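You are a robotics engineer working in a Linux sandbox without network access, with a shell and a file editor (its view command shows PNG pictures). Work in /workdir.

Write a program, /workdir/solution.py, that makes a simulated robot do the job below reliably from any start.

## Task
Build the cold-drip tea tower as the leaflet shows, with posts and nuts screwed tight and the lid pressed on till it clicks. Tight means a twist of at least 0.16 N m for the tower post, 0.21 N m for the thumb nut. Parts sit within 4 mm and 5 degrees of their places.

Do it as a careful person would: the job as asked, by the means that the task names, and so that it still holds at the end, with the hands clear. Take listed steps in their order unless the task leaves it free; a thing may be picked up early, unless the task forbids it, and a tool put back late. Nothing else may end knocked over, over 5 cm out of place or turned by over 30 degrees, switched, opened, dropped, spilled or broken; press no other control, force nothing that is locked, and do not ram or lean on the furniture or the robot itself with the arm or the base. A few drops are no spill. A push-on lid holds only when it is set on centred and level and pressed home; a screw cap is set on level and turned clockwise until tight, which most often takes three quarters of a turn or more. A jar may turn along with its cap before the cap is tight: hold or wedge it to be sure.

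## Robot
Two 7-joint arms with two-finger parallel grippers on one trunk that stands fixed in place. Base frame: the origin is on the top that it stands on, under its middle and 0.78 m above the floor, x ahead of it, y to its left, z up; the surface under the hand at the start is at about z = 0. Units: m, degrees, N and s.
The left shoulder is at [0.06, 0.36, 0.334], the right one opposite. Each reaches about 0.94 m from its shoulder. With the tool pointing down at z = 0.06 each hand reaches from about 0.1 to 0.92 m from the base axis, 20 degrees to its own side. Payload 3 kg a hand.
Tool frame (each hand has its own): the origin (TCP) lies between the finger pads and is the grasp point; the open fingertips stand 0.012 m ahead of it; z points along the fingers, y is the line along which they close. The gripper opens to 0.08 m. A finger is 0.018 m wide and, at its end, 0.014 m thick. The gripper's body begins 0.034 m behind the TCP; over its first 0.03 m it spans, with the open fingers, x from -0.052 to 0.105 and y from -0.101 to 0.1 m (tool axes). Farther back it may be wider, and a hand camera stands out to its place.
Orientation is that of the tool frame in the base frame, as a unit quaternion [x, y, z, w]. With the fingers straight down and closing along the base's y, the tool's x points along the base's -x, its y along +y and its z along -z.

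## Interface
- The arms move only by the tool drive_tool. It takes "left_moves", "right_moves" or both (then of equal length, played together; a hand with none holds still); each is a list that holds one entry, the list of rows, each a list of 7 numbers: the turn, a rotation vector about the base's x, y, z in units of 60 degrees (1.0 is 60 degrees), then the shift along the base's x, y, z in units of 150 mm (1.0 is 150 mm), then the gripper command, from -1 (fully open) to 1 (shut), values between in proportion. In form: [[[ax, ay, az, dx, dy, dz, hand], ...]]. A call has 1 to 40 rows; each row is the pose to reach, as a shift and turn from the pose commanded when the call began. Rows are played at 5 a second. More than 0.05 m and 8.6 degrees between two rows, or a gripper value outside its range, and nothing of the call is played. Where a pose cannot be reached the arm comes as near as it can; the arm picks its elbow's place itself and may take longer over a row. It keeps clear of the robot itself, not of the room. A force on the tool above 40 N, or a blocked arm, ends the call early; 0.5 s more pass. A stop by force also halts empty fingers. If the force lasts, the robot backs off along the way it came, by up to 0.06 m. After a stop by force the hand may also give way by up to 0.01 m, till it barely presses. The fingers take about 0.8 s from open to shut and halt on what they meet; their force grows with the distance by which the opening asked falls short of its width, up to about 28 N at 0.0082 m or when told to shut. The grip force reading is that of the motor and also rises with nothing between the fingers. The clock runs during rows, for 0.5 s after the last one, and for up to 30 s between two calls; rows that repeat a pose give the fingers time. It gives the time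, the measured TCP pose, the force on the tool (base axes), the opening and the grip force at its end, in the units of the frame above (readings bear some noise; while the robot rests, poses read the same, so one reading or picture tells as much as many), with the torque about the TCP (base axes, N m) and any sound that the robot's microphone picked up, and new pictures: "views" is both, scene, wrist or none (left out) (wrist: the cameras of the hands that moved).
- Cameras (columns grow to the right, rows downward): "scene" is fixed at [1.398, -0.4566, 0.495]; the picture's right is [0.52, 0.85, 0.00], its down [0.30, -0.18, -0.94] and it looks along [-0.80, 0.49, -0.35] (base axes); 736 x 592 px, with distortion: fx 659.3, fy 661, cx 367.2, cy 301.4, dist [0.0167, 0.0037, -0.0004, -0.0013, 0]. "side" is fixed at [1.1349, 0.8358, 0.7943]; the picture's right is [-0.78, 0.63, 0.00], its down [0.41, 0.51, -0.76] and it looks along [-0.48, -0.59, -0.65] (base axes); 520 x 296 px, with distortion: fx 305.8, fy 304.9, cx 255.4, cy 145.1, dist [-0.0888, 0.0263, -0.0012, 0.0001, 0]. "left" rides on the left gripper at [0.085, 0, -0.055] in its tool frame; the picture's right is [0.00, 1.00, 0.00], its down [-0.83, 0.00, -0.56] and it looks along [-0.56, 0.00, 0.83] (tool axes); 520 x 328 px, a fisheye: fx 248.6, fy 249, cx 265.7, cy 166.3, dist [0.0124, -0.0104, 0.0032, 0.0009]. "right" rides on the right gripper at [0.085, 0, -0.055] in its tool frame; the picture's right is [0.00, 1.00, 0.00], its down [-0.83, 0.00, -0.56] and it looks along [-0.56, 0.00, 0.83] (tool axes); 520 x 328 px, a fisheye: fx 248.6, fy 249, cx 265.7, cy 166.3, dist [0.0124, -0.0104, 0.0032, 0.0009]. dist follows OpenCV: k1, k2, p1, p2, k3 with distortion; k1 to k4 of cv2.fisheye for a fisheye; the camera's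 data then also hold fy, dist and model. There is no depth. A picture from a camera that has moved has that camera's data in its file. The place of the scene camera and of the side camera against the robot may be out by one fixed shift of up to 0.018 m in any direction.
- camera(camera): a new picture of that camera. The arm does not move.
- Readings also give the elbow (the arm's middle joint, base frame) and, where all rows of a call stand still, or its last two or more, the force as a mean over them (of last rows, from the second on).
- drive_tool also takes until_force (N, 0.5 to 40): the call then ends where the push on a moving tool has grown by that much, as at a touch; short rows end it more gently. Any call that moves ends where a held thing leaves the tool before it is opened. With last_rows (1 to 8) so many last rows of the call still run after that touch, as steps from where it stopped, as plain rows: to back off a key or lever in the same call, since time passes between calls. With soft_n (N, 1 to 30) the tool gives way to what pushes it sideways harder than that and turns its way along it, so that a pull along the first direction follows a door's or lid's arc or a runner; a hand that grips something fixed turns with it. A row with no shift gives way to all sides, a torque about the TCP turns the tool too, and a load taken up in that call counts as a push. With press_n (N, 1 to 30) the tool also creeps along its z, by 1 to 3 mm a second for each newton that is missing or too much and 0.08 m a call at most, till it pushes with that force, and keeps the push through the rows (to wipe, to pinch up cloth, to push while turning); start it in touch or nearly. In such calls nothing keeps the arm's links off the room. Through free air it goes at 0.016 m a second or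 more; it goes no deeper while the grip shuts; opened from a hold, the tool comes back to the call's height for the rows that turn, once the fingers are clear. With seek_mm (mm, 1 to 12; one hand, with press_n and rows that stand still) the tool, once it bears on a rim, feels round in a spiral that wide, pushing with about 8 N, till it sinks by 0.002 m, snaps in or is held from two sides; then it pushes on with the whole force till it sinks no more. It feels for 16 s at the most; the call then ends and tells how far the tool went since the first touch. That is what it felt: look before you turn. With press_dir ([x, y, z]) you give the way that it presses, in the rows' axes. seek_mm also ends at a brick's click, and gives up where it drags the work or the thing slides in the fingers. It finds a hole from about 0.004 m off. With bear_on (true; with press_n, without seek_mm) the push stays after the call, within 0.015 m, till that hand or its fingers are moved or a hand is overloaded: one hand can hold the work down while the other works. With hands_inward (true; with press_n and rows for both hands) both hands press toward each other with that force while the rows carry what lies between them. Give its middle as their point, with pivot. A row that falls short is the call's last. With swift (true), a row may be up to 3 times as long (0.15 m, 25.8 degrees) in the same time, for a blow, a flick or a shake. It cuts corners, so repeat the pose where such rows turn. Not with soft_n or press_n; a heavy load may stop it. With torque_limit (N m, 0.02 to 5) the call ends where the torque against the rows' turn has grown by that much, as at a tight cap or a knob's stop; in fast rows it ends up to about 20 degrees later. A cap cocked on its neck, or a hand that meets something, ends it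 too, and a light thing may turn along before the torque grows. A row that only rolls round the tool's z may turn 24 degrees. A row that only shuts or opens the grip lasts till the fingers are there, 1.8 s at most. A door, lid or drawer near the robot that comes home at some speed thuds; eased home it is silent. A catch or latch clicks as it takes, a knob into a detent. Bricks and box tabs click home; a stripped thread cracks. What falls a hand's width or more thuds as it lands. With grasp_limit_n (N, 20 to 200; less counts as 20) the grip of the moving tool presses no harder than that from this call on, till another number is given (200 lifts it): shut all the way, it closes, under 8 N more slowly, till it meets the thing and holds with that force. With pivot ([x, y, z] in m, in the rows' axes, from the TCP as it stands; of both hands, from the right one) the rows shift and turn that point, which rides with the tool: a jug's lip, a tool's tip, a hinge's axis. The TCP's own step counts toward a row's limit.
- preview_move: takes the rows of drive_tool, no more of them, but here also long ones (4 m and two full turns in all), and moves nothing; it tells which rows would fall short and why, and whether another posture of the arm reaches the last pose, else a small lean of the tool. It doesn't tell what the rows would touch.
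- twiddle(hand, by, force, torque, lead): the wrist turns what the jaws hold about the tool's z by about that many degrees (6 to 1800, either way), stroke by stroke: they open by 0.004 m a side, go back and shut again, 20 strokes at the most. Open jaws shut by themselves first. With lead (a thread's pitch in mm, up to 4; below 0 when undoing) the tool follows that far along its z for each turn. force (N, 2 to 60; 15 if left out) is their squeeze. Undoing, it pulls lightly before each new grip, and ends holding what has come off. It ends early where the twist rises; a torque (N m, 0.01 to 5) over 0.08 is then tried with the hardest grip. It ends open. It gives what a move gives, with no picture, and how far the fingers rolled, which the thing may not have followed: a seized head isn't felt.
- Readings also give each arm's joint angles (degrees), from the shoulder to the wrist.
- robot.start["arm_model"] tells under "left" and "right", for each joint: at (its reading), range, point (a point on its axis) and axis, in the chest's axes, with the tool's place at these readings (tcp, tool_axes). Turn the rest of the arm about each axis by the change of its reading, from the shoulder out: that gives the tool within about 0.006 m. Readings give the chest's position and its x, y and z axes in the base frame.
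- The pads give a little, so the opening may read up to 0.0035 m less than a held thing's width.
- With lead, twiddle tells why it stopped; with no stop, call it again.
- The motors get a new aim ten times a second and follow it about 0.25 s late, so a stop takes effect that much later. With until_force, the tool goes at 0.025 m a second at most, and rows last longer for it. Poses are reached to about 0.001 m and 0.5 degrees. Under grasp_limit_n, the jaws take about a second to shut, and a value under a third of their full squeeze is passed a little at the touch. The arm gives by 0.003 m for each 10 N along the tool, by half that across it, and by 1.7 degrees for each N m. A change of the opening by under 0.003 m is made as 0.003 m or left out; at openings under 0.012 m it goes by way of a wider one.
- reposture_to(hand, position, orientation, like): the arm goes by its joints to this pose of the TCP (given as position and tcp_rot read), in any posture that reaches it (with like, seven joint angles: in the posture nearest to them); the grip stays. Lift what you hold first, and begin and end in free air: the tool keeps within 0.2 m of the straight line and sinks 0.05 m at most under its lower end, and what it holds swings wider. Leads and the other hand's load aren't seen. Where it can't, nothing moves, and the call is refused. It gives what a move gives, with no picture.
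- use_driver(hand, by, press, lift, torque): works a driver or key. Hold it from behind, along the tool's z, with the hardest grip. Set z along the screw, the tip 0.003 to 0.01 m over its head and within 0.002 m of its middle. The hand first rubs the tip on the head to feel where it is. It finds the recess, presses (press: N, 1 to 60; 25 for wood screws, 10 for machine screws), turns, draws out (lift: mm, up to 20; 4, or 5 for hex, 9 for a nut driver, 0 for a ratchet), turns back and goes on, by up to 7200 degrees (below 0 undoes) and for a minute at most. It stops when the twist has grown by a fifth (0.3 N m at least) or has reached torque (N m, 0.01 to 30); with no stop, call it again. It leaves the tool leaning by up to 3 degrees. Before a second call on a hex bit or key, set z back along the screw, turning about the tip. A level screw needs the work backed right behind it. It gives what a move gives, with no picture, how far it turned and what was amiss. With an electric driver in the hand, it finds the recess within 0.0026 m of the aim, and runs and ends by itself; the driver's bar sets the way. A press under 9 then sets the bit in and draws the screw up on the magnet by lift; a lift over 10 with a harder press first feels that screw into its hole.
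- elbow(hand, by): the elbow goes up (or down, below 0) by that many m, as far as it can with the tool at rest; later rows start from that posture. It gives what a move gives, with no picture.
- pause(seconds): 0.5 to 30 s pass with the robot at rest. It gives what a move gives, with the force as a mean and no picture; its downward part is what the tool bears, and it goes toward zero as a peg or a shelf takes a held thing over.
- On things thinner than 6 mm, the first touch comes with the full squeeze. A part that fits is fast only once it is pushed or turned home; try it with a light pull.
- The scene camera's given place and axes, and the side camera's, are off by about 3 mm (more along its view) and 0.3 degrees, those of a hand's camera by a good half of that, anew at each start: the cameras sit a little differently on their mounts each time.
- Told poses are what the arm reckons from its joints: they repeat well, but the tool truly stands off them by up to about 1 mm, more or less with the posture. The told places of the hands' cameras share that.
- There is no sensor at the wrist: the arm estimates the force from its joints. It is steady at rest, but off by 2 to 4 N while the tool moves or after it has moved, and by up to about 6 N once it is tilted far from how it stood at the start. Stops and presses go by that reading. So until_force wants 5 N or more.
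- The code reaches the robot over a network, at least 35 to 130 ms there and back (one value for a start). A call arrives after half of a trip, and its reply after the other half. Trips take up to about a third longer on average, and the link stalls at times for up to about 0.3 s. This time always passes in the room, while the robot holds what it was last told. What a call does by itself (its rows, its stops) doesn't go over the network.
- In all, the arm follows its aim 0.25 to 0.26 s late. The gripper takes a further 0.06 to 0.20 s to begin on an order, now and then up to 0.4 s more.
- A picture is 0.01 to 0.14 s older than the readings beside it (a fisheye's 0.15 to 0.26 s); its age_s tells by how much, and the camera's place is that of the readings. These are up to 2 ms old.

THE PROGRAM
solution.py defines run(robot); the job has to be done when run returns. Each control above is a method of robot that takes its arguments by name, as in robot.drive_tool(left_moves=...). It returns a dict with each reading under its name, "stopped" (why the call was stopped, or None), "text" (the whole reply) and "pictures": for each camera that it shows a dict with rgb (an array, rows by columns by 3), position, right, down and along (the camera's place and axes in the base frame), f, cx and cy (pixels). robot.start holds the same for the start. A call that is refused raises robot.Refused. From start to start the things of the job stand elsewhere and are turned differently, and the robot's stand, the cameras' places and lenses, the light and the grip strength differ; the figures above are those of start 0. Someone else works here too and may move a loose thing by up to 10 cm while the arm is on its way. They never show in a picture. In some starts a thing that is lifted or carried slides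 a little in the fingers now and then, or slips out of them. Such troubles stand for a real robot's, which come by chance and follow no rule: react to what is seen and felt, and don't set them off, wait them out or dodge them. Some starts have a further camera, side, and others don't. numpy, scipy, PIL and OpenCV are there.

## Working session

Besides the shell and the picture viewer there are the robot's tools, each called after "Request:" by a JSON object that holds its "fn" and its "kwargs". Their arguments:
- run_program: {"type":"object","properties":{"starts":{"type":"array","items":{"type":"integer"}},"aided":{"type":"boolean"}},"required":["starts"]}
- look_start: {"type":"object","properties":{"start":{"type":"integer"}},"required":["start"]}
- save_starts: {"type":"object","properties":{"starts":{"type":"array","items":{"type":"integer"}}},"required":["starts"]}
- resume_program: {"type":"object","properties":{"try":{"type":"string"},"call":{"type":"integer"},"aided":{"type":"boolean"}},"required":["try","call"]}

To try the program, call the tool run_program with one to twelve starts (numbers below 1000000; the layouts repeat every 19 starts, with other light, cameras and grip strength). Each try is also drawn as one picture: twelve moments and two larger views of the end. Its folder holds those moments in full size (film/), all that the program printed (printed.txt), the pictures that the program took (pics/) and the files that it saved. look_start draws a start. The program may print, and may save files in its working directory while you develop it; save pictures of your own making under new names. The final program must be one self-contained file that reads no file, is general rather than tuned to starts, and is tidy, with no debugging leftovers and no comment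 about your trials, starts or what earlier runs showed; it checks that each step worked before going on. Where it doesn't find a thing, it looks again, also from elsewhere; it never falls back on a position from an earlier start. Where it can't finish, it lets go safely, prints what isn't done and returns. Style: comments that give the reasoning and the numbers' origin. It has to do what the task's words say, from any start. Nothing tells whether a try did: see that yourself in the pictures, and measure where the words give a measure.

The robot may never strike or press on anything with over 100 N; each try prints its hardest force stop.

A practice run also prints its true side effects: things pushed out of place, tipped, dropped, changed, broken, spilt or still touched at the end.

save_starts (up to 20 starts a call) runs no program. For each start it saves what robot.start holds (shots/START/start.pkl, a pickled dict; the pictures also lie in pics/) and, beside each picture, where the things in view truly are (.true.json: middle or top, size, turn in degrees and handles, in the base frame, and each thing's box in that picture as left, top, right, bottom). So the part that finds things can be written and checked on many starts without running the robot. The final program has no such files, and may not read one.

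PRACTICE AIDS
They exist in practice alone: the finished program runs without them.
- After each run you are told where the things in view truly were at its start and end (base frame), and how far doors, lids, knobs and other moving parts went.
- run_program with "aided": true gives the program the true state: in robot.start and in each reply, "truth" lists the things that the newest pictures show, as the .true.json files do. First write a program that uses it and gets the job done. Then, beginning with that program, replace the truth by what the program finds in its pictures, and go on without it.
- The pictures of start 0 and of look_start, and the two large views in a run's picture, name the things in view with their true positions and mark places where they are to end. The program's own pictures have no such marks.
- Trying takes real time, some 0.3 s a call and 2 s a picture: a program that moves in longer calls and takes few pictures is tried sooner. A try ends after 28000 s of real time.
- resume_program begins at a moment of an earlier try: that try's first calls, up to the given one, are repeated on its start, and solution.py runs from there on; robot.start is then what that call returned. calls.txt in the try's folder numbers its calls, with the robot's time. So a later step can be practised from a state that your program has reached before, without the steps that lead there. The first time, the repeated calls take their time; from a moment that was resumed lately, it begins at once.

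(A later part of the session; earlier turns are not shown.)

Request:
{"fn": "run_program", "kwargs": {"starts": [111,112,113,114,115,116,117,118,119,120,121,122]}}

```text
start 111: the program ran to its end; ended at 1630 s after 812 calls; force stops 0; side effects: none; picture: runs/032_start111/film.png
truly, at the start (base frame, m): tower base middle [0.665, 0.016, 0.017], turned 93.0 degrees; pale shelf middle [0.791, 0.222, 0.015], turned 89.0 degrees; dark shelf middle [0.595, 0.385, 0.012], turned -92.0 degrees; tea carafe middle [0.71, -0.15, 0.031], turned 93.0 degrees; steel funnel middle [0.714, -0.279, 0.014], turned 99.0 degrees; leaf chamber middle [0.792, -0.024, 0.036], turned 90.0 degrees; filter stone middle [0.704, -0.354, 0.019], turned 78.0 degrees; drip spreader middle [0.833, -0.256, 0.009], turned -60.0 degrees; water tank middle [0.475, -0.061, 0.052], turned -168.0 degrees; tower post middle [0.591, -0.385, 0.115], turned 83.0 degrees; thumb nut middle [0.646, 0.182, 0.008], turned -102.0 degrees; tower post middle [0.597, -0.33, 0.115], turned 83.0 degrees; thumb nut middle [0.85, 0.169, 0.008], turned -96.0 degrees; tank lid middle [0.817, -0.161, 0.016], turned 2.0 degrees; leaflet middle [0.43, -0.36, 0.133], turned 90.0 degrees; teapot lid middle [0.397, 0.132, 0.116], turned 150.0 degrees
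truly, at the end (base frame, m): tower base middle [0.668, 0.013, 0.017], turned 89.0 degrees; pale shelf middle [0.667, 0.013, 0.121], turned 88.0 degrees; dark shelf middle [0.668, 0.013, 0.221], turned -92.0 degrees; tea carafe middle [0.668, 0.013, 0.046], turned 95.0 degrees; steel funnel middle [0.667, 0.014, 0.075], turned 80.0 degrees; leaf chamber middle [0.668, 0.014, 0.141], turned -6.0 degrees; filter stone middle [0.667, 0.013, 0.15], turned -5.0 degrees; drip spreader middle [0.667, 0.015, 0.179], turned -95.0 degrees; water tank middle [0.668, 0.013, 0.253], turned 133.0 degrees; tower post middle [0.67, 0.093, 0.131], turned -49.0 degrees; thumb nut middle [0.67, 0.093, 0.235], turned 111.0 degrees; tower post middle [0.666, -0.067, 0.131], turned -59.0 degrees; thumb nut middle [0.666, -0.067, 0.235], turned 98.0 degrees; tank lid middle [0.667, 0.013, 0.315], turned 9.0 degrees; tasting bowl middle [0.44, 0.49, 0.015], turned 90.0 degrees; leaflet middle [0.43, -0.36, 0.133], turned 90.0 degrees
Setback: the left hand met something beside the dark shelf.
The tea tower is built.

start 112: the program ran to its end; ended at 1598 s after 845 calls; force stops 0; side effects: none; picture: runs/032_start112/film.png
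truly, at the start (base frame, m): tower base middle [0.62, 0.09, 0.017], turned 90.0 degrees; pale shelf middle [0.693, 0.419, 0.018], turned 98.0 degrees; dark shelf middle [0.589, 0.326, 0.017], turned 92.0 degrees; tea carafe middle [0.744, 0.174, 0.031], turned 153.0 degrees; steel funnel middle [0.622, -0.387, 0.014], turned -167.0 degrees; leaf chamber middle [0.54, -0.35, 0.036], turned -89.0 degrees; filter stone middle [0.75, 0.027, 0.019], turned 58.0 degrees; drip spreader middle [0.642, -0.177, 0.009], turned -160.0 degrees; water tank middle [0.682, -0.082, 0.029], turned -91.0 degrees; tower post middle [0.539, -0.291, 0.115], turned 89.0 degrees; thumb nut middle [0.513, 0.015, 0.008], turned -169.0 degrees; tower post middle [0.54, -0.236, 0.115], turned 89.0 degrees; thumb nut middle [0.522, 0.275, 0.008], turned -24.0 degrees; tank lid middle [0.778, -0.215, 0.016], turned -31.0 degrees; parts block middle [0.541, -0.181, 0.017], turned 89.0 degrees; teapot lid middle [0.347, 0.181, 0.116], turned 150.0 degrees
truly, at the end (base frame, m): tower base middle [0.616, 0.09, 0.017], turned 89.0 degrees; pale shelf middle [0.617, 0.091, 0.121], turned 89.0 degrees; dark shelf middle [0.617, 0.09, 0.221], turned 88.0 degrees; tea carafe middle [0.616, 0.091, 0.046], turned -166.0 degrees; steel funnel middle [0.616, 0.092, 0.075], turned -142.0 degrees; leaf chamber middle [0.617, 0.091, 0.141], turned -141.0 degrees; filter stone middle [0.616, 0.092, 0.15], turned -6.0 degrees; drip spreader middle [0.617, 0.092, 0.179], turned -145.0 degrees; water tank middle [0.616, 0.09, 0.253], turned -82.0 degrees; tower post middle [0.618, 0.17, 0.131], turned -179.0 degrees; thumb nut middle [0.614, 0.01, 0.235], turned -28.0 degrees; tower post middle [0.614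, 0.01, 0.131], turned 128.0 degrees; thumb nut middle [0.618, 0.17, 0.235], turned -28.0 degrees; tank lid middle [0.616, 0.09, 0.313], turned -132.0 degrees; tasting bowl middle [0.39, 0.54, 0.015], turned 90.0 degrees; leaflet middle [0.342, -0.335, 0.133], turned 89.0 degrees
Setback: the tank lid has slipped out of the right hand.
The tea tower is built.

start 113: the program ran to its end; ended at 1634 s after 830 calls; force stops 0; side effects: none; picture: runs/032_start113/film.png
truly, at the start (base frame, m): tower base middle [0.565, 0.044, 0.017], turned 92.0 degrees; pale shelf middle [0.677, 0.286, 0.016], turned 62.0 degrees; dark shelf middle [0.516, 0.304, 0.015], turned -68.0 degrees; tea carafe middle [0.627, -0.117, 0.031], turned -81.0 degrees; steel funnel middle [0.635, -0.29, 0.014], turned -81.0 degrees; leaf chamber middle [0.438, -0.061, 0.036], turned -178.0 degrees; filter stone middle [0.641, -0.438, 0.019], turned 19.0 degrees; drip spreader middle [0.744, -0.341, 0.009], turned 73.0 degrees; water tank middle [0.639, -0.221, 0.03], turned -99.0 degrees; tower post middle [0.493, -0.367, 0.115], turned 83.0 degrees; thumb nut middle [0.745, 0.105, 0.008], turned 147.0 degrees; tower post middle [0.499, -0.312, 0.115], turned 83.0 degrees; thumb nut middle [0.746, 0.038, 0.008], turned -136.0 degrees; tank lid middle [0.738, -0.156, 0.016], turned 71.0 degrees; parts block middle [0.506, -0.257, 0.017], turned 83.0 degrees; leaflet middle [0.28, -0.363, 0.133], turned 85.0 degrees
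truly, at the end (base frame, m): tower base middle [0.559, 0.036, 0.017], turned 86.0 degrees; pale shelf middle [0.559, 0.037, 0.121], turned -93.0 degrees; dark shelf middle [0.559, 0.037, 0.221], turned -94.0 degrees; tea carafe middle [0.559, 0.036, 0.046], turned -112.0 degrees; steel funnel middle [0.559, 0.038, 0.075], turned -58.0 degrees; leaf chamber middle [0.559, 0.038, 0.141], turned 76.0 degrees; filter stone middle [0.559, 0.04, 0.15], turned 2.0 degrees; drip spreader middle [0.559, 0.039, 0.179], turned 62.0 degrees; water tank middle [0.559, 0.037, 0.253], turned 56.0 degrees; tower post middle [0.564, 0.116, 0.131], turned 132.0 degrees; thumb nut middle [0.554, -0.043, 0.235], turned 89.0 degrees; tower post middle [0.554, -0.043, 0.131], turned 158.0 degrees; thumb nut middle [0.564, 0.116, 0.235], turned -37.0 degrees; tank lid middle [0.559, 0.037, 0.313], turned -125.0 degrees; tasting bowl middle [0.34, 0.49, 0.015], turned 90.0 degrees; leaflet middle [0.28, -0.363, 0.133], turned 85.0 degrees
Setback: the thumb nut has slipped out of the right hand.
The tea tower is built.

start 114: the program ran to its end; ended at 1546 s after 783 calls; force stops 0; side effects: none; picture: runs/032_start114/film.png
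truly, at the start (base frame, m): tower base middle [0.569, 0.23, 0.017], turned 91.0 degrees; pale shelf middle [0.666, 0.594, 0.014], turned -83.0 degrees; dark shelf middle [0.545, 0.492, 0.018], turned 102.0 degrees; tea carafe middle [0.692, 0.027, 0.031], turned -177.0 degrees; steel funnel middle [0.667, -0.208, 0.014], turned -31.0 degrees; leaf chamber middle [0.588, 0.089, 0.027], turned -62.0 degrees; filter stone middle [0.513, -0.256, 0.019], turned -36.0 degrees; drip spreader middle [0.729, 0.145, 0.009], turned -107.0 degrees; water tank middle [0.43, 0.118, 0.052], turned 12.0 degrees; tower post middle [0.52, -0.16, 0.115], turned 90.0 degrees; thumb nut middle [0.714, 0.356, 0.008], turned 61.0 degrees; tower post middle [0.52, -0.105, 0.115], turned 90.0 degrees; thumb nut middle [0.683, 0.232, 0.008], turned -174.0 degrees; tank lid middle [0.713, -0.1, 0.016], turned 147.0 degrees; teapot lid middle [0.297, 0.331, 0.116], turned 150.0 degrees; shelf rest middle [0.589, 0.502, 0.006], turned 102.0 degrees
truly, at the end (base frame, m): tower base middle [0.569, 0.231, 0.017], turned 90.0 degrees; pale shelf middle [0.569, 0.231, 0.121], turned -90.0 degrees; dark shelf middle [0.569, 0.23, 0.221], turned 89.0 degrees; tea carafe middle [0.569, 0.231, 0.046], turned -171.0 degrees; steel funnel middle [0.57, 0.232, 0.075], turned -102.0 degrees; leaf chamber middle [0.57, 0.23, 0.141], turned -125.0 degrees; filter stone middle [0.571, 0.229, 0.15], turned 116.0 degrees; drip spreader middle [0.57, 0.23, 0.179], turned -91.0 degrees; water tank middle [0.57, 0.23, 0.253], turned 72.0 degrees; tower post middle [0.569, 0.311, 0.131], turned -22.0 degrees; thumb nut middle [0.569, 0.311, 0.235], turned 44.0 degrees; tower post middle [0.568, 0.151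, 0.131], turned 66.0 degrees; thumb nut middle [0.568, 0.151, 0.235], turned -171.0 degrees; tank lid middle [0.569, 0.23, 0.315], turned -122.0 degrees; tasting bowl middle [0.34, 0.69, 0.015], turned 90.0 degrees; tasting bowl middle [0.38, 0.54, 0.015], turned 90.0 degrees
The tea tower is built.

start 115: the program ran to its end; ended at 1725 s after 863 calls; force stops 0; side effects: none; picture: runs/032_start115/film.png
truly, at the start (base frame, m): tower base middle [0.507, 0.082, 0.017], turned 91.0 degrees; pale shelf middle [0.625, 0.354, 0.018], turned -91.0 degrees; dark shelf middle [0.473, 0.312, 0.014], turned 60.0 degrees; tea carafe middle [0.654, -0.069, 0.031], turned -161.0 degrees; steel funnel middle [0.565, -0.21, 0.014], turned 129.0 degrees; leaf chamber middle [0.47, -0.185, 0.048], turned 90.0 degrees; filter stone middle [0.606, -0.368, 0.019], turned -63.0 degrees; drip spreader middle [0.481, -0.445, 0.009], turned -84.0 degrees; water tank middle [0.574, -0.073, 0.029], turned 95.0 degrees; tower post middle [0.47, -0.31, 0.115], turned 90.0 degrees; thumb nut middle [0.625, 0.036, 0.008], turned 25.0 degrees; tower post middle [0.47, -0.255, 0.115], turned 90.0 degrees; thumb nut middle [0.711, -0.005, 0.008], turned -70.0 degrees; tank lid middle [0.68, -0.189, 0.016], turned 46.0 degrees; linen napkin middle [0.594, -0.552, 0.016], its own corners [[0.579, -0.573, 0.001], [0.607, -0.482, 0.001], [0.553, -0.459, 0.024], [0.545, -0.682, 0.002]], 30% lying open; parts block middle [0.47, -0.2, 0.017], turned 90.0 degrees
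truly, at the end (base frame, m): tower base middle [0.519, 0.064, 0.017], turned 76.0 degrees; pale shelf middle [0.519, 0.064, 0.121], turned -104.0 degrees; dark shelf middle [0.519, 0.065, 0.221], turned 75.0 degrees; tea carafe middle [0.518, 0.063, 0.046], turned 137.0 degrees; steel funnel middle [0.52, 0.064, 0.075], turned 11.0 degrees; leaf chamber middle [0.52, 0.064, 0.141], turned 73.0 degrees; filter stone middle [0.519, 0.064, 0.15], turned -20.0 degrees; drip spreader middle [0.521, 0.064, 0.179], turned -110.0 degrees; water tank middle [0.519, 0.065, 0.253], turned -143.0 degrees; tower post middle [0.538, 0.142, 0.131], turned -154.0 degrees; thumb nut middle [0.538, 0.142, 0.235], turned 72.0 degrees; tower post middle [0.499, -0.013, 0.131], turned -128.0 degrees; thumb nut middle [0.499, -0.013, 0.235], turned 68.0 degrees; tank lid middle [0.519, 0.065, 0.313], turned 53.0 degrees; tasting bowl middle [0.29, 0.54, 0.015], turned 90.0 degrees; leaflet middle [0.263, -0.356, 0.133], turned 101.0 degrees
Setback: the drip spreader has slipped out of the right hand.
Setback: the thumb nut has slipped out of the right hand.
The tea tower is built.

start 116: the program ran to its end; ended at 1576 s after 786 calls; force stops 0; side effects: none; picture: runs/032_start116/film.png
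truly, at the start (base frame, m): tower base middle [0.651, 0.199, 0.017], turned 80.0 degrees; pale shelf middle [0.709, 0.554, 0.016], turned -78.0 degrees; dark shelf middle [0.575, 0.515, 0.018], turned 87.0 degrees; tea carafe middle [0.518, 0.112, 0.031], turned -98.0 degrees; steel funnel middle [0.698, -0.09, 0.014], turned 108.0 degrees; leaf chamber middle [0.692, -0.254, 0.036], turned 70.0 degrees; filter stone middle [0.676, -0.17, 0.019], turned 78.0 degrees; drip spreader middle [0.788, -0.185, 0.009], turned 1.0 degrees; water tank middle [0.565, 0.012, 0.06], turned 93.0 degrees; tower post middle [0.578, -0.202, 0.115], turned 93.0 degrees; thumb nut middle [0.704, 0.364, 0.008], turned -37.0 degrees; tower post middle [0.575, -0.147, 0.115], turned 93.0 degrees; thumb nut middle [0.765, 0.222, 0.008], turned 102.0 degrees; tank lid middle [0.678, -0.005, 0.016], turned -175.0 degrees; teapot lid middle [0.347, 0.281, 0.116], turned 150.0 degrees; parts block middle [0.571, -0.092, 0.017], turned 93.0 degrees
truly, at the end (base frame, m): tower base middle [0.648, 0.197, 0.017], turned 79.0 degrees; pale shelf middle [0.648, 0.198, 0.121], turned 79.0 degrees; dark shelf middle [0.648, 0.197, 0.221], turned 80.0 degrees; tea carafe middle [0.648, 0.197, 0.046], turned 158.0 degrees; steel funnel middle [0.648, 0.196, 0.075], turned -122.0 degrees; leaf chamber middle [0.648, 0.198, 0.141], turned 42.0 degrees; filter stone middle [0.647, 0.197, 0.15], turned -109.0 degrees; drip spreader middle [0.648, 0.198, 0.179], turned 48.0 degrees; water tank middle [0.648, 0.197, 0.253], turned -145.0 degrees; tower post middle [0.633, 0.118, 0.131], turned 165.0 degrees; thumb nut middle [0.633, 0.118, 0.235], turned 16.0 degrees; tower post middle [0.662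, 0.275, 0.131], turned 85.0 degrees; thumb nut middle [0.662, 0.275, 0.235], turned 96.0 degrees; tank lid middle [0.648, 0.197, 0.313], turned -39.0 degrees; tasting bowl middle [0.39, 0.64, 0.015], turned 90.0 degrees; tasting bowl middle [0.25, 0.55, 0.015], turned 90.0 degrees
Setback: the tank lid is not where it was.
The tea tower is built.

start 117: the program ran to its end; ended at 1660 s after 858 calls; force stops 0; side effects: none; picture: runs/032_start117/film.png
truly, at the start (base frame, m): tower base middle [0.663, 0.073, 0.017], turned 91.0 degrees; pale shelf middle [0.768, 0.495, 0.006], turned 68.0 degrees; dark shelf middle [0.607, 0.41, 0.018], turned 97.0 degrees; tea carafe middle [0.73, -0.079, 0.031], turned 89.0 degrees; steel funnel middle [0.797, 0.049, 0.014], turned -143.0 degrees; leaf chamber middle [0.742, -0.355, 0.036], turned -3.0 degrees; filter stone middle [0.77, -0.172, 0.019], turned 108.0 degrees; drip spreader middle [0.829, -0.291, 0.009], turned -121.0 degrees; water tank middle [0.524, -0.072, 0.052], turned -12.0 degrees; tower post middle [0.621, -0.349, 0.115], turned 85.0 degrees; thumb nut middle [0.724, 0.218, 0.008], turned -117.0 degrees; tower post middle [0.626, -0.294, 0.115], turned 85.0 degrees; thumb nut middle [0.647, 0.242, 0.008], turned 170.0 degrees; tank lid middle [0.819, -0.086, 0.016], turned -127.0 degrees; teapot lid middle [0.397, 0.181, 0.116], turned 150.0 degrees; dark teapot middle [0.4, 0.18, 0.053], turned 150.0 degrees
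truly, at the end (base frame, m): tower base middle [0.661, 0.071, 0.017], turned 85.0 degrees; pale shelf middle [0.66, 0.07, 0.121], turned 85.0 degrees; dark shelf middle [0.661, 0.071, 0.221], turned 85.0 degrees; tea carafe middle [0.661, 0.071, 0.046], turned 48.0 degrees; steel funnel middle [0.661, 0.071, 0.075], turned 86.0 degrees; leaf chamber middle [0.661, 0.071, 0.141], turned 62.0 degrees; filter stone middle [0.66, 0.07, 0.15], turned -166.0 degrees; drip spreader middle [0.66, 0.072, 0.179], turned 70.0 degrees; water tank middle [0.661, 0.071, 0.253], turned -136.0 degrees; tower post middle [0.667, 0.151, 0.131], turned 6.0 degrees; thumb nut middle [0.654, -0.009, 0.235], turned -17.0 degrees; tower post middle [0.654, -0.009, 0.131], turned 128.0 degrees; thumb nut middle [0.667, 0.151, 0.235], turned -134.0 degrees; tank lid middle [0.661, 0.071, 0.313], turned -7.0 degrees; tasting bowl middle [0.44, 0.54, 0.015], turned 90.0 degrees
Setback: the left hand met something beside the pale shelf.
Setback: the left hand met something beside the pale shelf.
The tea tower is built.

start 118: the program ran to its end; ended at 2491 s after 1221 calls; force stops 0; side effects: none; picture: runs/032_start118/film.png
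truly, at the start (base frame, m): tower base middle [0.672, 0.114, 0.017], turned 93.0 degrees; pale shelf middle [0.686, 0.283, 0.012], turned -175.0 degrees; dark shelf middle [0.623, 0.441, 0.017], turned -70.0 degrees; tea carafe middle [0.559, 0.015, 0.031], turned -84.0 degrees; steel funnel middle [0.795, -0.374, 0.014], turned 140.0 degrees; leaf chamber middle [0.708, -0.184, 0.027], turned -43.0 degrees; filter stone middle [0.782, 0.02, 0.019], turned 1.0 degrees; drip spreader middle [0.768, -0.083, 0.009], turned 147.0 degrees; water tank middle [0.518, -0.138, 0.036], turned 90.0 degrees; tower post middle [0.62, -0.31, 0.115], turned 90.0 degrees; thumb nut middle [0.849, -0.114, 0.008], turned -166.0 degrees; tower post middle [0.62, -0.255, 0.115], turned 90.0 degrees; thumb nut middle [0.806, 0.144, 0.008], turned -87.0 degrees; tank lid middle [0.78, -0.237, 0.016], turned -139.0 degrees; teapot lid middle [0.397, 0.181, 0.116], turned 150.0 degrees; dark teapot middle [0.4, 0.18, 0.053], turned 150.0 degrees
truly, at the end (base frame, m): tower base middle [0.669, 0.113, 0.017], turned 94.0 degrees; pale shelf middle [0.669, 0.113, 0.121], turned -86.0 degrees; dark shelf middle [0.669, 0.113, 0.221], turned -86.0 degrees; tea carafe middle [0.669, 0.114, 0.046], turned -122.0 degrees; steel funnel middle [0.669, 0.113, 0.075], turned -89.0 degrees; leaf chamber middle [0.67, 0.114, 0.141], turned 81.0 degrees; filter stone middle [0.67, 0.113, 0.15], turned -112.0 degrees; drip spreader middle [0.67, 0.115, 0.179], turned 37.0 degrees; water tank middle [0.67, 0.112, 0.253], turned -90.0 degrees; tower post middle [0.663, 0.193, 0.131], turned -97.0 degrees; thumb nut middle [0.663, 0.193, 0.235], turned -162.0 degrees; tower post middle [0.675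, 0.033, 0.131], turned -134.0 degrees; thumb nut middle [0.675, 0.033, 0.235], turned 57.0 degrees; tank lid middle [0.67, 0.112, 0.313], turned 11.0 degrees; tasting bowl middle [0.44, 0.54, 0.015], turned 90.0 degrees
Setback: the pale shelf has slipped out of the left hand.
Setback: the filter stone has turned in the fingers.
While putting a part aside, the filter stone does not go into its place.
Setback: the left hand met something beside the pale shelf.
The tea tower is built.

start 119: the program ran to its end; ended at 3294 s after 1348 calls; force stops 0; side effects: none; picture: runs/032_start119/film.png
truly, at the start (base frame, m): tower base middle [0.634, 0.139, 0.017], turned 93.0 degrees; pale shelf middle [0.683, 0.44, 0.018], turned 58.0 degrees; dark shelf middle [0.606, 0.487, 0.018], turned 58.0 degrees; tea carafe middle [0.696, -0.049, 0.031], turned 7.0 degrees; steel funnel middle [0.707, -0.131, 0.014], turned 74.0 degrees; leaf chamber middle [0.473, 0.024, 0.036], turned 19.0 degrees; filter stone middle [0.656, -0.315, 0.019], turned -147.0 degrees; drip spreader middle [0.785, 0.103, 0.009], turned 122.0 degrees; water tank middle [0.565, -0.069, 0.06], turned 86.0 degrees; tower post middle [0.549, -0.283, 0.115], turned 86.0 degrees; thumb nut middle [0.592, 0.287, 0.008], turned 90.0 degrees; tower post middle [0.553, -0.228, 0.115], turned 86.0 degrees; thumb nut middle [0.799, 0.31, 0.008], turned -4.0 degrees; tank lid middle [0.768, -0.23, 0.016], turned -16.0 degrees; teapot lid middle [0.347, 0.231, 0.116], turned 150.0 degrees; dark teapot middle [0.35, 0.23, 0.053], turned 150.0 degrees
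truly, at the end (base frame, m): tower base middle [0.631, 0.138, 0.017], turned 92.0 degrees; pale shelf middle [0.631, 0.137, 0.121], turned -88.0 degrees; dark shelf middle [0.631, 0.137, 0.221], turned -88.0 degrees; tea carafe middle [0.631, 0.137, 0.046], turned 81.0 degrees; steel funnel middle [0.631, 0.138, 0.075], turned -34.0 degrees; leaf chamber middle [0.632, 0.137, 0.141], turned 27.0 degrees; filter stone middle [0.631, 0.138, 0.15], turned -176.0 degrees; drip spreader middle [0.632, 0.138, 0.179], turned 13.0 degrees; water tank middle [0.565, -0.069, 0.06], turned 86.0 degrees; tower post middle [0.634, 0.058, 0.131], turned -169.0 degrees; thumb nut middle [0.656, 0.208, 0.028], turned 112.0 degrees; tower post middle [0.628, 0.218, 0.131], turned -86.0 degrees; thumb nut middle [0.634, 0.058, 0.235], turned 57.0 degrees; tank lid middle [0.489, 0.278, 0.016], turned -102.0 degrees; tasting bowl middle [0.39, 0.59, 0.015], turned 90.0 degrees; tasting bowl middle [0.25, 0.5, 0.015], turned 90.0 degrees
Setback: the thumb nut has slipped out of the right hand.
Setback: the thumb nut has slipped out of the left hand.
Setback: the tea carafe is not where it was.
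Setback: the thumb nut is not where it was.
Setback: the thumb nut is not where it was.
Setback: the thumb nut is not where it was.
Setback: the thumb nut is not where it was.
Setback: the thumb nut is not where it was.
Setback: the thumb nut is not where it was.
Not done: fit the thumb nut, fit the water tank, fit the tank lid.

start 120: the program ran to its end; ended at 1914 s after 926 calls; force stops 0; side effects: none; picture: runs/032_start120/film.png
truly, at the start (base frame, m): tower base middle [0.554, 0.209, 0.017], turned -91.0 degrees; pale shelf middle [0.745, 0.444, 0.017], turned -79.0 degrees; dark shelf middle [0.586, 0.452, 0.018], turned 50.0 degrees; tea carafe middle [0.716, 0.199, 0.031], turned -152.0 degrees; steel funnel middle [0.666, -0.241, 0.014], turned 69.0 degrees; leaf chamber middle [0.561, -0.079, 0.048], turned 94.0 degrees; filter stone middle [0.692, -0.089, 0.019], turned 63.0 degrees; drip spreader middle [0.755, 0.036, 0.009], turned -162.0 degrees; water tank middle [0.668, 0.047, 0.052], turned -94.0 degrees; tower post middle [0.571, -0.204, 0.115], turned 94.0 degrees; thumb nut middle [0.799, 0.17, 0.008], turned -13.0 degrees; tower post middle [0.567, -0.149, 0.115], turned 94.0 degrees; thumb nut middle [0.694, 0.293, 0.008], turned 88.0 degrees; tank lid middle [0.786, -0.135, 0.016], turned 48.0 degrees; teapot lid middle [0.347, 0.331, 0.116], turned 150.0 degrees; dark teapot middle [0.35, 0.33, 0.053], turned 150.0 degrees
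truly, at the end (base frame, m): tower base middle [0.573, 0.186, 0.017], turned -111.0 degrees; pale shelf middle [0.573, 0.185, 0.121], turned -111.0 degrees; dark shelf middle [0.573, 0.186, 0.221], turned -111.0 degrees; tea carafe middle [0.573, 0.186, 0.046], turned -164.0 degrees; steel funnel middle [0.573, 0.185, 0.075], turned 178.0 degrees; leaf chamber middle [0.572, 0.186, 0.141], turned -96.0 degrees; filter stone middle [0.572, 0.186, 0.15], turned -50.0 degrees; drip spreader middle [0.571, 0.186, 0.179], turned -159.0 degrees; water tank middle [0.572, 0.186, 0.253], turned 164.0 degrees; tower post middle [0.601, 0.261, 0.131], turned 6.0 degrees; thumb nut middle [0.545, 0.111, 0.235], turned -106.0 degrees; tower post middle [0.545, 0.111, 0.131], turned 53.0 degrees; thumb nut middle [0.601, 0.261, 0.235], turned -148.0 degrees; tank lid middle [0.572, 0.186, 0.315], turned -39.0 degrees; tasting bowl middle [0.39, 0.69, 0.015], turned 90.0 degrees; tasting bowl middle [0.25, 0.6, 0.015], turned 90.0 degrees
Setback: the filter stone is not where it was.
Setback: the tower base is not where it was.
The tea tower is built.

start 121: the program ran to its end; ended at 1403 s after 734 calls; force stops 0; side effects: none; picture: runs/032_start121/film.png
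truly, at the start (base frame, m): tower base middle [0.6, 0.172, 0.017], turned 88.0 degrees; pale shelf middle [0.663, 0.522, 0.018], turned 102.0 degrees; dark shelf middle [0.585, 0.48, 0.018], turned 97.0 degrees; tea carafe middle [0.57, -0.307, 0.031], turned -108.0 degrees; steel funnel middle [0.435, 0.086, 0.014], turned -102.0 degrees; leaf chamber middle [0.736, -0.121, 0.036], turned 89.0 degrees; filter stone middle [0.726, -0.012, 0.019], turned -21.0 degrees; drip spreader middle [0.807, 0.006, 0.009], turned -18.0 degrees; water tank middle [0.738, 0.275, 0.052], turned -40.0 degrees; tower post middle [0.55, -0.203, 0.115], turned 85.0 degrees; thumb nut middle [0.636, 0.329, 0.008], turned 157.0 degrees; tower post middle [0.554, -0.148, 0.115], turned 85.0 degrees; thumb nut middle [0.706, 0.098, 0.008], turned -42.0 degrees; tank lid middle [0.782, -0.239, 0.016], turned 165.0 degrees; teapot lid middle [0.347, 0.281, 0.116], turned 150.0 degrees; leaflet middle [0.372, -0.238, 0.133], turned 94.0 degrees
truly, at the end (base frame, m): tower base middle [0.6, 0.171, 0.017], turned 87.0 degrees; pale shelf middle [0.6, 0.171, 0.121], turned -94.0 degrees; dark shelf middle [0.601, 0.171, 0.221], turned 86.0 degrees; tea carafe middle [0.601, 0.172, 0.046], turned -79.0 degrees; steel funnel middle [0.6, 0.171, 0.075], turned -170.0 degrees; leaf chamber middle [0.601, 0.172, 0.141], turned -47.0 degrees; filter stone middle [0.6, 0.173, 0.15], turned -179.0 degrees; drip spreader middle [0.601, 0.172, 0.179], turned 127.0 degrees; water tank middle [0.601, 0.171, 0.253], turned 163.0 degrees; tower post middle [0.596, 0.091, 0.131], turned 174.0 degrees; thumb nut middle [0.596, 0.091, 0.235], turned 139.0 degrees; tower post middle [0.605, 0.251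, 0.131], turned -104.0 degrees; thumb nut middle [0.605, 0.251, 0.235], turned 0.0 degrees; tank lid middle [0.601, 0.171, 0.315], turned -7.0 degrees; tasting bowl middle [0.39, 0.64, 0.015], turned 90.0 degrees; tasting bowl middle [0.25, 0.55, 0.015], turned 90.0 degrees
The tea tower is built.

start 122: the program ran to its end; ended at 1420 s after 734 calls; force stops 0; side effects: none; picture: runs/032_start122/film.png
truly, at the start (base frame, m): tower base middle [0.495, 0.066, 0.017], turned -100.0 degrees; pale shelf middle [0.556, 0.396, 0.018], turned 99.0 degrees; dark shelf middle [0.441, 0.415, 0.018], turned -98.0 degrees; tea carafe middle [0.635, 0.081, 0.031], turned -154.0 degrees; steel funnel middle [0.581, -0.147, 0.014], turned 88.0 degrees; leaf chamber middle [0.563, -0.354, 0.036], turned 29.0 degrees; filter stone middle [0.613, -0.246, 0.019], turned 91.0 degrees; drip spreader middle [0.688, -0.063, 0.009], turned -59.0 degrees; water tank middle [0.361, -0.115, 0.03], turned 90.0 degrees; tower post middle [0.47, -0.31, 0.115], turned 90.0 degrees; thumb nut middle [0.663, 0.216, 0.008], turned -173.0 degrees; tower post middle [0.47, -0.255, 0.115], turned 90.0 degrees; thumb nut middle [0.436, 0.223, 0.008], turned 23.0 degrees; tank lid middle [0.668, -0.343, 0.016], turned 167.0 degrees; linen napkin middle [0.594, -0.552, 0.016], its own corners [[0.579, -0.573, 0.001], [0.607, -0.482, 0.001], [0.553, -0.459, 0.024], [0.545, -0.682, 0.002]], 30% lying open; teapot lid middle [0.247, 0.181, 0.116], turned 150.0 degrees
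truly, at the end (base frame, m): tower base middle [0.497, 0.059, 0.017], turned -107.0 degrees; pale shelf middle [0.497, 0.06, 0.121], turned 73.0 degrees; dark shelf middle [0.497, 0.06, 0.221], turned -107.0 degrees; tea carafe middle [0.497, 0.059, 0.046], turned 124.0 degrees; steel funnel middle [0.497, 0.06, 0.075], turned -158.0 degrees; leaf chamber middle [0.497, 0.06, 0.141], turned -16.0 degrees; filter stone middle [0.497, 0.061, 0.15], turned 133.0 degrees; drip spreader middle [0.497, 0.061, 0.179], turned 14.0 degrees; water tank middle [0.497, 0.06, 0.253], turned 134.0 degrees; tower post middle [0.52, 0.136, 0.131], turned -178.0 degrees; thumb nut middle [0.473, -0.017, 0.235], turned 126.0 degrees; tower post middle [0.473, -0.017, 0.131], turned 173.0 degrees; thumb nut middle [0.52, 0.136, 0.235], turned 83.0 degrees; tank lid middle [0.498, 0.06, 0.315], turned -94.0 degrees; tasting bowl middle [0.29, 0.54, 0.015], turned 90.0 degrees
The tea tower is built.
```

View /workdir/runs/032_start119/film.png

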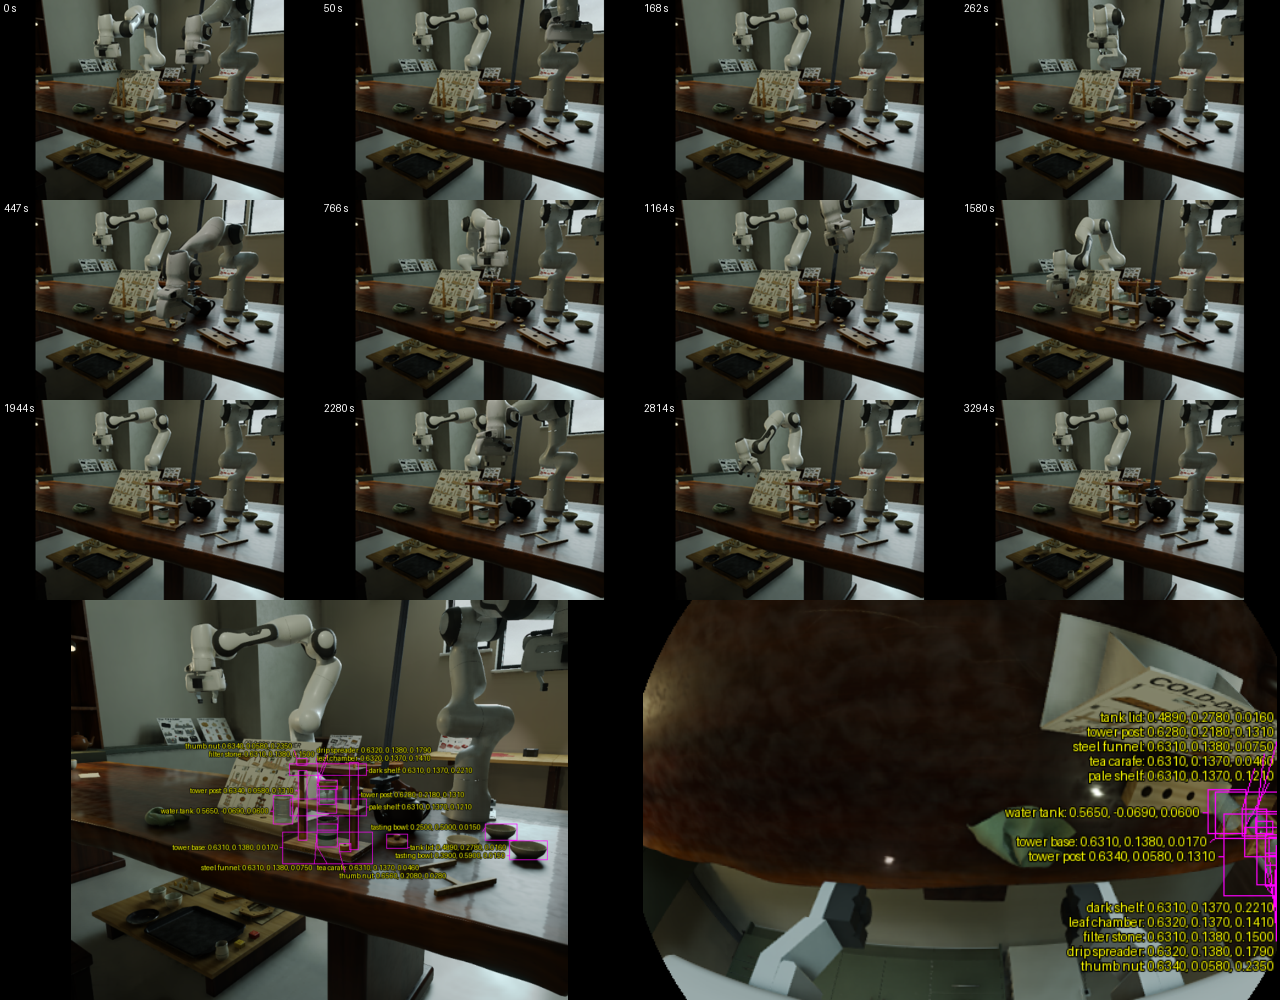

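View /workdir/runs/032_start120/film.png

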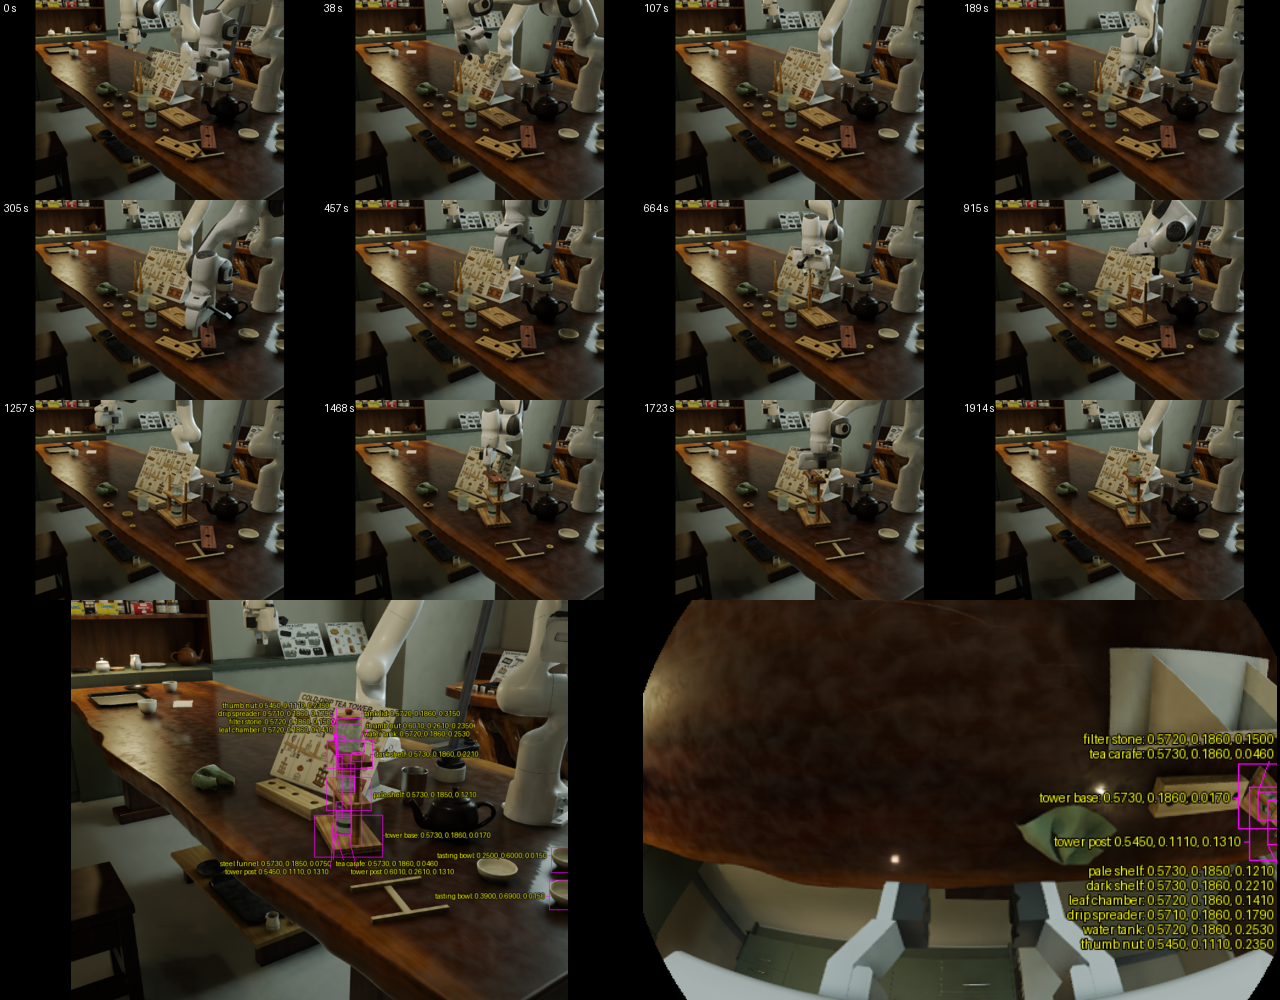

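```bash
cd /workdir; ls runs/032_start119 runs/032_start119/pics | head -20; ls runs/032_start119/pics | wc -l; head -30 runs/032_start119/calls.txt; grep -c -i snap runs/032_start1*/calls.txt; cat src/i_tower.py
```

```text
runs/032_start119:
calls.txt
film
film.png
pics
printed.txt
solution.py

runs/032_start119/pics:
000_left.json
000_left.png
000_right.json
000_right.png
000_scene.json
000_scene.png
000_side.json
000_side.png
005_right.json
005_right.png
007_right.json
972
1 1.2 s drive_tool
2 3.9 s reposture_to
3 5.5 s reposture_to
4 6.3 s drive_tool
5 8.7 s reposture_to
6 9.5 s drive_tool
7 11.1 s reposture_to
8 11.9 s drive_tool
9 14.4 s reposture_to
10 15.2 s drive_tool
11 18.3 s reposture_to
12 19.1 s drive_tool
13 21.2 s reposture_to
14 22.0 s drive_tool
15 24.8 s reposture_to
16 26.4 s drive_tool
17 30.4 s reposture_to
18 33.2 s reposture_to
19 34.8 s drive_tool
20 37.4 s reposture_to
21 38.2 s drive_tool
22 39.7 s reposture_to
23 40.6 s drive_tool
24 43.0 s reposture_to
25 43.9 s drive_tool
26 47.1 s reposture_to
27 48.0 s drive_tool
28 50.1 s reposture_to
29 51.0 s drive_tool
30 53.6 s reposture_to
runs/032_start111/calls.txt:0
runs/032_start112/calls.txt:0
runs/032_start113/calls.txt:0
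runs/032_start114/calls.txt:0
runs/032_start115/calls.txt:0
runs/032_start116/calls.txt:0
runs/032_start117/calls.txt:0
runs/032_start118/calls.txt:0
runs/032_start119/calls.txt:0
runs/032_start120/calls.txt:0
runs/032_start121/calls.txt:0
runs/032_start122/calls.txt:0
# ---------------------------------------------------------------- the tower

# The leaflet's steps after the base: the part, what it sits on, where along and above
# that one's foot, and the rest of its Seat.
STEPS = (
    (POST, BASE, -POST_X, BASE_TOP, 0.014, 0.0055),
    (POST, BASE, POST_X, BASE_TOP, 0.014, 0.0055),
    (CARAFE, BASE, 0, 0.015, 0.005),
    (FUNNEL, CARAFE, 0, 0.046, 0.017),
    (PALE_SHELF, BASE, 0, 0.115, 0.126, 0.028, True),
    (CHAMBER, PALE_SHELF, 0, -0.010, 0.022),
    (STONE, CHAMBER, 0, 0.026, 0.046, 0.0185, True),
    (SPREADER, CHAMBER, 0, 0.065, 0.007),
    (DARK_SHELF, BASE, 0, 0.215, 0.026),
    (NUT, BASE, -POST_X, 0.227, 0.014, 0.0075),
    (NUT, BASE, POST_X, 0.227, 0.014, 0.0075),
    (TANK, DARK_SHELF, 0, -0.014, 0.026),
    (LID, TANK, 0, 0.096, 0.008, 0.003),
)
STROKE = 250            # the last joint has 328 degrees

# Post and nut both have eight flats. Jaws that squeeze with 20 N are forced open over the corners
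# by about 0.35 N m on the post, and by more on the wider nut: well above the 0.16 and 0.21 N m
# that are asked for. With the squeeze limited, they act as a torque wrench that strips no thread.
SQUEEZE = 23
WRENCHES = {POST: grips(22.5, 85, [56, 64, 74, 90], spare=14), NUT: grips(28, 15, [0])}
LID_PRESSES = (29, 36)      # a push fit takes up to 24 N, and the force estimate may be 4 N off
SETBACKS = 6                # failures in a row before giving up


def is_seated(part, seat):
    """Whether a part sits as it should when a hand has just let go of it."""
    return sits(part, shift(z=0 if seat.slides else seat.proud) @ goal_of(seat))


def sits(part, goal):
    """The task allows 4 mm and 5 degrees."""
    return np.linalg.norm((part.pose - goal)[:3, 3]) < 0.004 and tilt_of(part.pose) < 5


class Builder(Handler):
    """Works through the leaflet."""

    def __init__(self, robot):
        super().__init__(robot)
        self.unfastened = None      # the seat of the tower's last part, till that is screwed or pressed home
        self.laid_out = False       # whether each loose part lies where it can be fetched in its turn

    def next_seat(self):
        """The shape of the part that goes on next, and its seat."""
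        shape, under, x, z, *rest = STEPS[len(self.tower) - 1]
        return shape, Seat(next(part for part in self.tower if part.shape is under), shift(x, 0, z), *rest)

    def next_part(self):
        """The loose part that goes on next and the plan to get it there; it needs none if it has fallen into place."""
        shape, seat = self.next_seat()
        parts = [thing for thing in self.loose if thing.shape is shape]
        for part in parts:
            if is_seated(part, seat):
                return part, None
        for part in parts:
            if plan := self.plan(part, seat, fitting=True):
                return part, plan
        return (parts[0] if parts else None), None

    def take_stock(self):
        """Survey the table and the seat onto which the last part may have fallen, twice if a part is missing."""
        places = {}
        if 0 < len(self.tower) <= len(STEPS):
            shape, seat = self.next_seat()
            side = spaced(-0.016, 0.016, 0.004)
            places[shape] = apply(goal_of(seat), lattice(side, side, spaced(0, seat.entry, 0.004)))
        for _ in range(2):
            self.survey(places)
            if sum(thing.shape in KIT for thing in self.loose + self.tower) == len(KIT):
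                break
        self.laid_out = False

    def lay_out(self):
        """Go through the remaining steps in thought, and move now what no hand could fetch in its turn.

        A part may lie out of reach of the hand that reaches its seat, or behind the grown tower.
        If there is no room for it yet, there may be after the next step.
        """
        self.laid_out = True
        if len(self.tower) == 1:
            self.order_studs()
        future = copy(self)
        future.creep = [shift(x, y) for x, y in product((-0.012, 0.012), repeat=2)]
        while len(future.tower) <= len(STEPS):
            (shape, seat), (part, plan) = future.next_seat(), future.next_part()
            future.loose = [thing for thing in future.loose if thing is not part]
            self.loose.sort(key=lambda thing: thing is part)    # so twins are taken in this order later
            if part and not plan and not is_seated(part, seat):
                self.laid_out &= self.relay(part, future, seat)
            future.tower = [*future.tower, Thing(shape, goal_of(seat))]

    def fit_next(self):
        """Fetch the next part, set it on its seat and see that it sits there."""
        if not self.laid_out:
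            self.lay_out()
        (shape, seat), (part, plan) = self.next_seat(), self.next_part()
        if plan:
            arm = plan.arm
            if not upright(plan.grip.pose):     # the hand won't see the tower once it holds the part
                self.locate_tower(self.close_looks(arm, goal_of(seat)[:3, 3]))
            self.pick(part, plan)
            for hand in self.arms:
                hand.sounds = ""
            self.set_down(arm, seat)
            if shape in THREADED:
                arm.move(*stroke(arm.tool[:3, 3], FIRST_STROKE) @ arm.tool)
            self.let_go(arm)
        elif part and not is_seated(part, seat):
            raise Failed(f"no hand can get the {shape.name} to its place")
        else:       # it has fallen into its place; if it is nowhere to be seen, the tower may hide it there
            part = part or Thing(shape, goal_of(seat))
            arm = self.nearer_arm(part)
        self.inspect(arm, part, seat, 0 if seat.slides else seat.proud)
        self.loose = [thing for thing in self.loose if thing is not part]
        self.tower.append(part)
        self.unfastened = seat if shape in (*THREADED, LID) else None

    def inspect(self, arm, part, seat, proud=0.0):
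        """See that a part sits in its place: from where the hand is, if that is above it; in doubt, from all sides."""
        def seen_in(views):
            self.locate_tower(views)
            goal = part.pose = shift(z=proud) @ goal_of(seat)
            self.locate([part], views, LOOSE)
            well, part.pose = sits(part, goal), goal
            return well

        part.pose = shift(z=proud) @ goal_of(seat)
        above = upright(arm.tool) and np.linalg.norm(arm.tool[:2, 3] - part.middle[:2]) < 0.06
        with suppress(Failed):
            if above and seen_in([arm.look()]):
                return
        if not seen_in(self.close_looks(arm, part.at(part.shape.height))):
            raise Failed(f"the {part.name} does not sit in its place")

    def plan_stroke(self, part, choice, angle, obstacles):
        """The cheapest hand and grip for turning a fitted part by that angle, or None."""
        sweep = stroke(part.middle, angle, min(angle / 5, 23))
        ways = [(arm, grip, arm.stance(self.grasps(part, grip), obstacles, grip.gape, 0.06, sweep))
                for arm, grip in product(self.arms, choice)]
        return min((Plan(way[2].cost, *way) for way in ways if way[2]), key=cost_of, default=None)

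    def order_studs(self):
        """Begin with the stud that will be harder to get at once the other post stands."""
        base, = self.tower
        posts = [Thing(POST, base.pose @ shift(x, 0, BASE_TOP)) for x in (-POST_X, POST_X)]
        obstacles = Obstacles([base, *posts, *(thing for thing in self.loose if thing.shape is not POST)])
        first, second = (cost_of(self.plan_stroke(post, WRENCHES[POST], 45, obstacles)) for post in posts)
        if second > first:
            base.pose = base.pose @ turn(180 * EZ)

    def reach_for(self, part, plan):
        """Bring the open hand round a fitted part."""
        if not plan:
            raise Failed(f"no hand can get at the {part.name} on the tower")
        _, arm, grip, stance = plan
        self.use(arm)
        arm.set_fingers(grip.gape)
        arm.travel(stance, self.obstacles())
        arm.move(shift(z=0.04) @ stance.tool)
        if not arm.lower(stance.tool):
            self.blocked.append(stance.tool)
            raise Failed(f"the {arm.side} hand met something beside the {part.name}")

    def run_down(self, part, seat):
        """Spin a part down its thread from above, finding the tower anew for each stroke."""
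        grip = GRIPS[part.shape][0]
        grip = grip._replace(gape=grip.width + 0.03)
        plan = self.plan_stroke(part, [grip], STROKE, self.obstacles())
        self.reach_for(part, plan)
        arm, grasp = plan.arm, inverse(part.pose) @ plan.stance.tool
        high, stops = seat.proud, 0
        while high > -LEAD / 2 and stops < 2:       # a single stop may come from the torque estimate's drift
            self.locate_tower([arm.look()])
            arm.move(part.pose @ grasp)
            arm.grip(grip.width, SQUEEZE)
            start = arm.tool
            stops = stops + 1 if arm.drive(stroke(start[:3, 3], STROKE) @ start, torque_limit=0.35) else 0
            angle = max((heading(start[:3, 0]) - heading(arm.tool[:3, 0]) + 20) % 360 - 20, 1)
            arm.set_fingers(grip.gape)
            arm.drive(stroke(start[:3, 3], -angle) @ arm.tool)
            high -= LEAD * angle / 360
            part.pose = shift(z=max(high, 0)) @ goal_of(seat)
        self.let_go(arm)
        self.inspect(arm, part, seat)

    def tighten(self, part):
        """Turn a part by its flats till it stays behind; gives whether it did.

        Then the corners force the jaws apart by 1.3 mm or more in each eighth of a turn,
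        whereas the opening keeps within 0.3 mm as long as the part follows.
        """
        for angle in (45, 30):      # where room is short, two thirds of a flat mostly do
            plan = self.plan_stroke(part, WRENCHES[part.shape], angle, self.obstacles())
            if plan:
                break
        self.reach_for(part, plan)
        _, arm, grip, stance = plan
        for _ in range(4):
            arm.grip(grip.width, SQUEEZE)
            openings = [arm.opening]
            for tool in stroke(arm.tool[:3, 3], angle, 7.5) @ arm.tool:
                arm.drive(arm.way(tool))
                openings.append(arm.opening)
            arm.set_fingers(grip.gape)
            arm.move(stance.tool)
            tight = np.maximum(np.diff(openings), 0).sum() > 0.0008
            if tight:
                break
        self.let_go(arm)
        return tight

    def screw_home(self, part, seat):
        for _ in range(3):
            self.run_down(part, seat)
            if self.tighten(part):
                return
        raise Failed(f"the {part.name} does not get tight")

    def press_home(self, lid, seat):
        """Push the lid on with a fingertip on either side of its knob, which leaves it free to centre itself."""
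        plan = self.plan_stroke(lid, grips(17.5, 31, [0], spare=5), 1, self.obstacles())
        self.reach_for(lid, plan)
        arm = plan.arm
        for press in LID_PRESSES:
            arm.drive(arm.way(shift(z=-0.035) @ plan.stance.tool, speed=0.008), until_force=press)
            arm.move(plan.stance.tool, speed=0.05)
            if any(click in hand.sounds for click, hand in product(("click", "snap"), self.arms)):
                self.let_go(arm)
                return self.inspect(arm, lid, seat)
        raise Failed("the tank lid does not click")

    def fasten(self):
        part = self.tower[-1]
        (self.press_home if part.shape is LID else self.screw_home)(part, self.unfastened)
        self.unfastened = None

    def work_left(self):
        left = [f"fit the {shape.name}" for shape, *_ in STEPS[max(len(self.tower) - 1, 0):]]
        return [f"fasten the {self.tower[-1].name}", *left] if self.unfastened else left

    def build(self, troubles):
        """Take step after step. After a failure nothing that was known is trusted: all is looked for anew."""
        setbacks = 0
        while self.work_left() and setbacks < SETBACKS:
            try:
                if setbacks:
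                    self.free_hands()
                if setbacks or not self.tower:
                    self.take_stock()
                if self.unfastened:
                    self.fasten()
                else:
                    self.fit_next()
                setbacks = 0
            except troubles as trouble:
                print(f"Setback: {trouble}.")
                setbacks += 1


def run(robot):
    builder, troubles = Builder(robot), (Failed, robot.Refused)
    builder.build(troubles)
    if builder.work_left():
        with suppress(*troubles):
            builder.free_hands()
    for arm in builder.arms:
        with suppress(*troubles):
            builder.park(arm)
    print(f"Not done: {', '.join(builder.work_left())}." if builder.work_left() else "The tea tower is built.")
```

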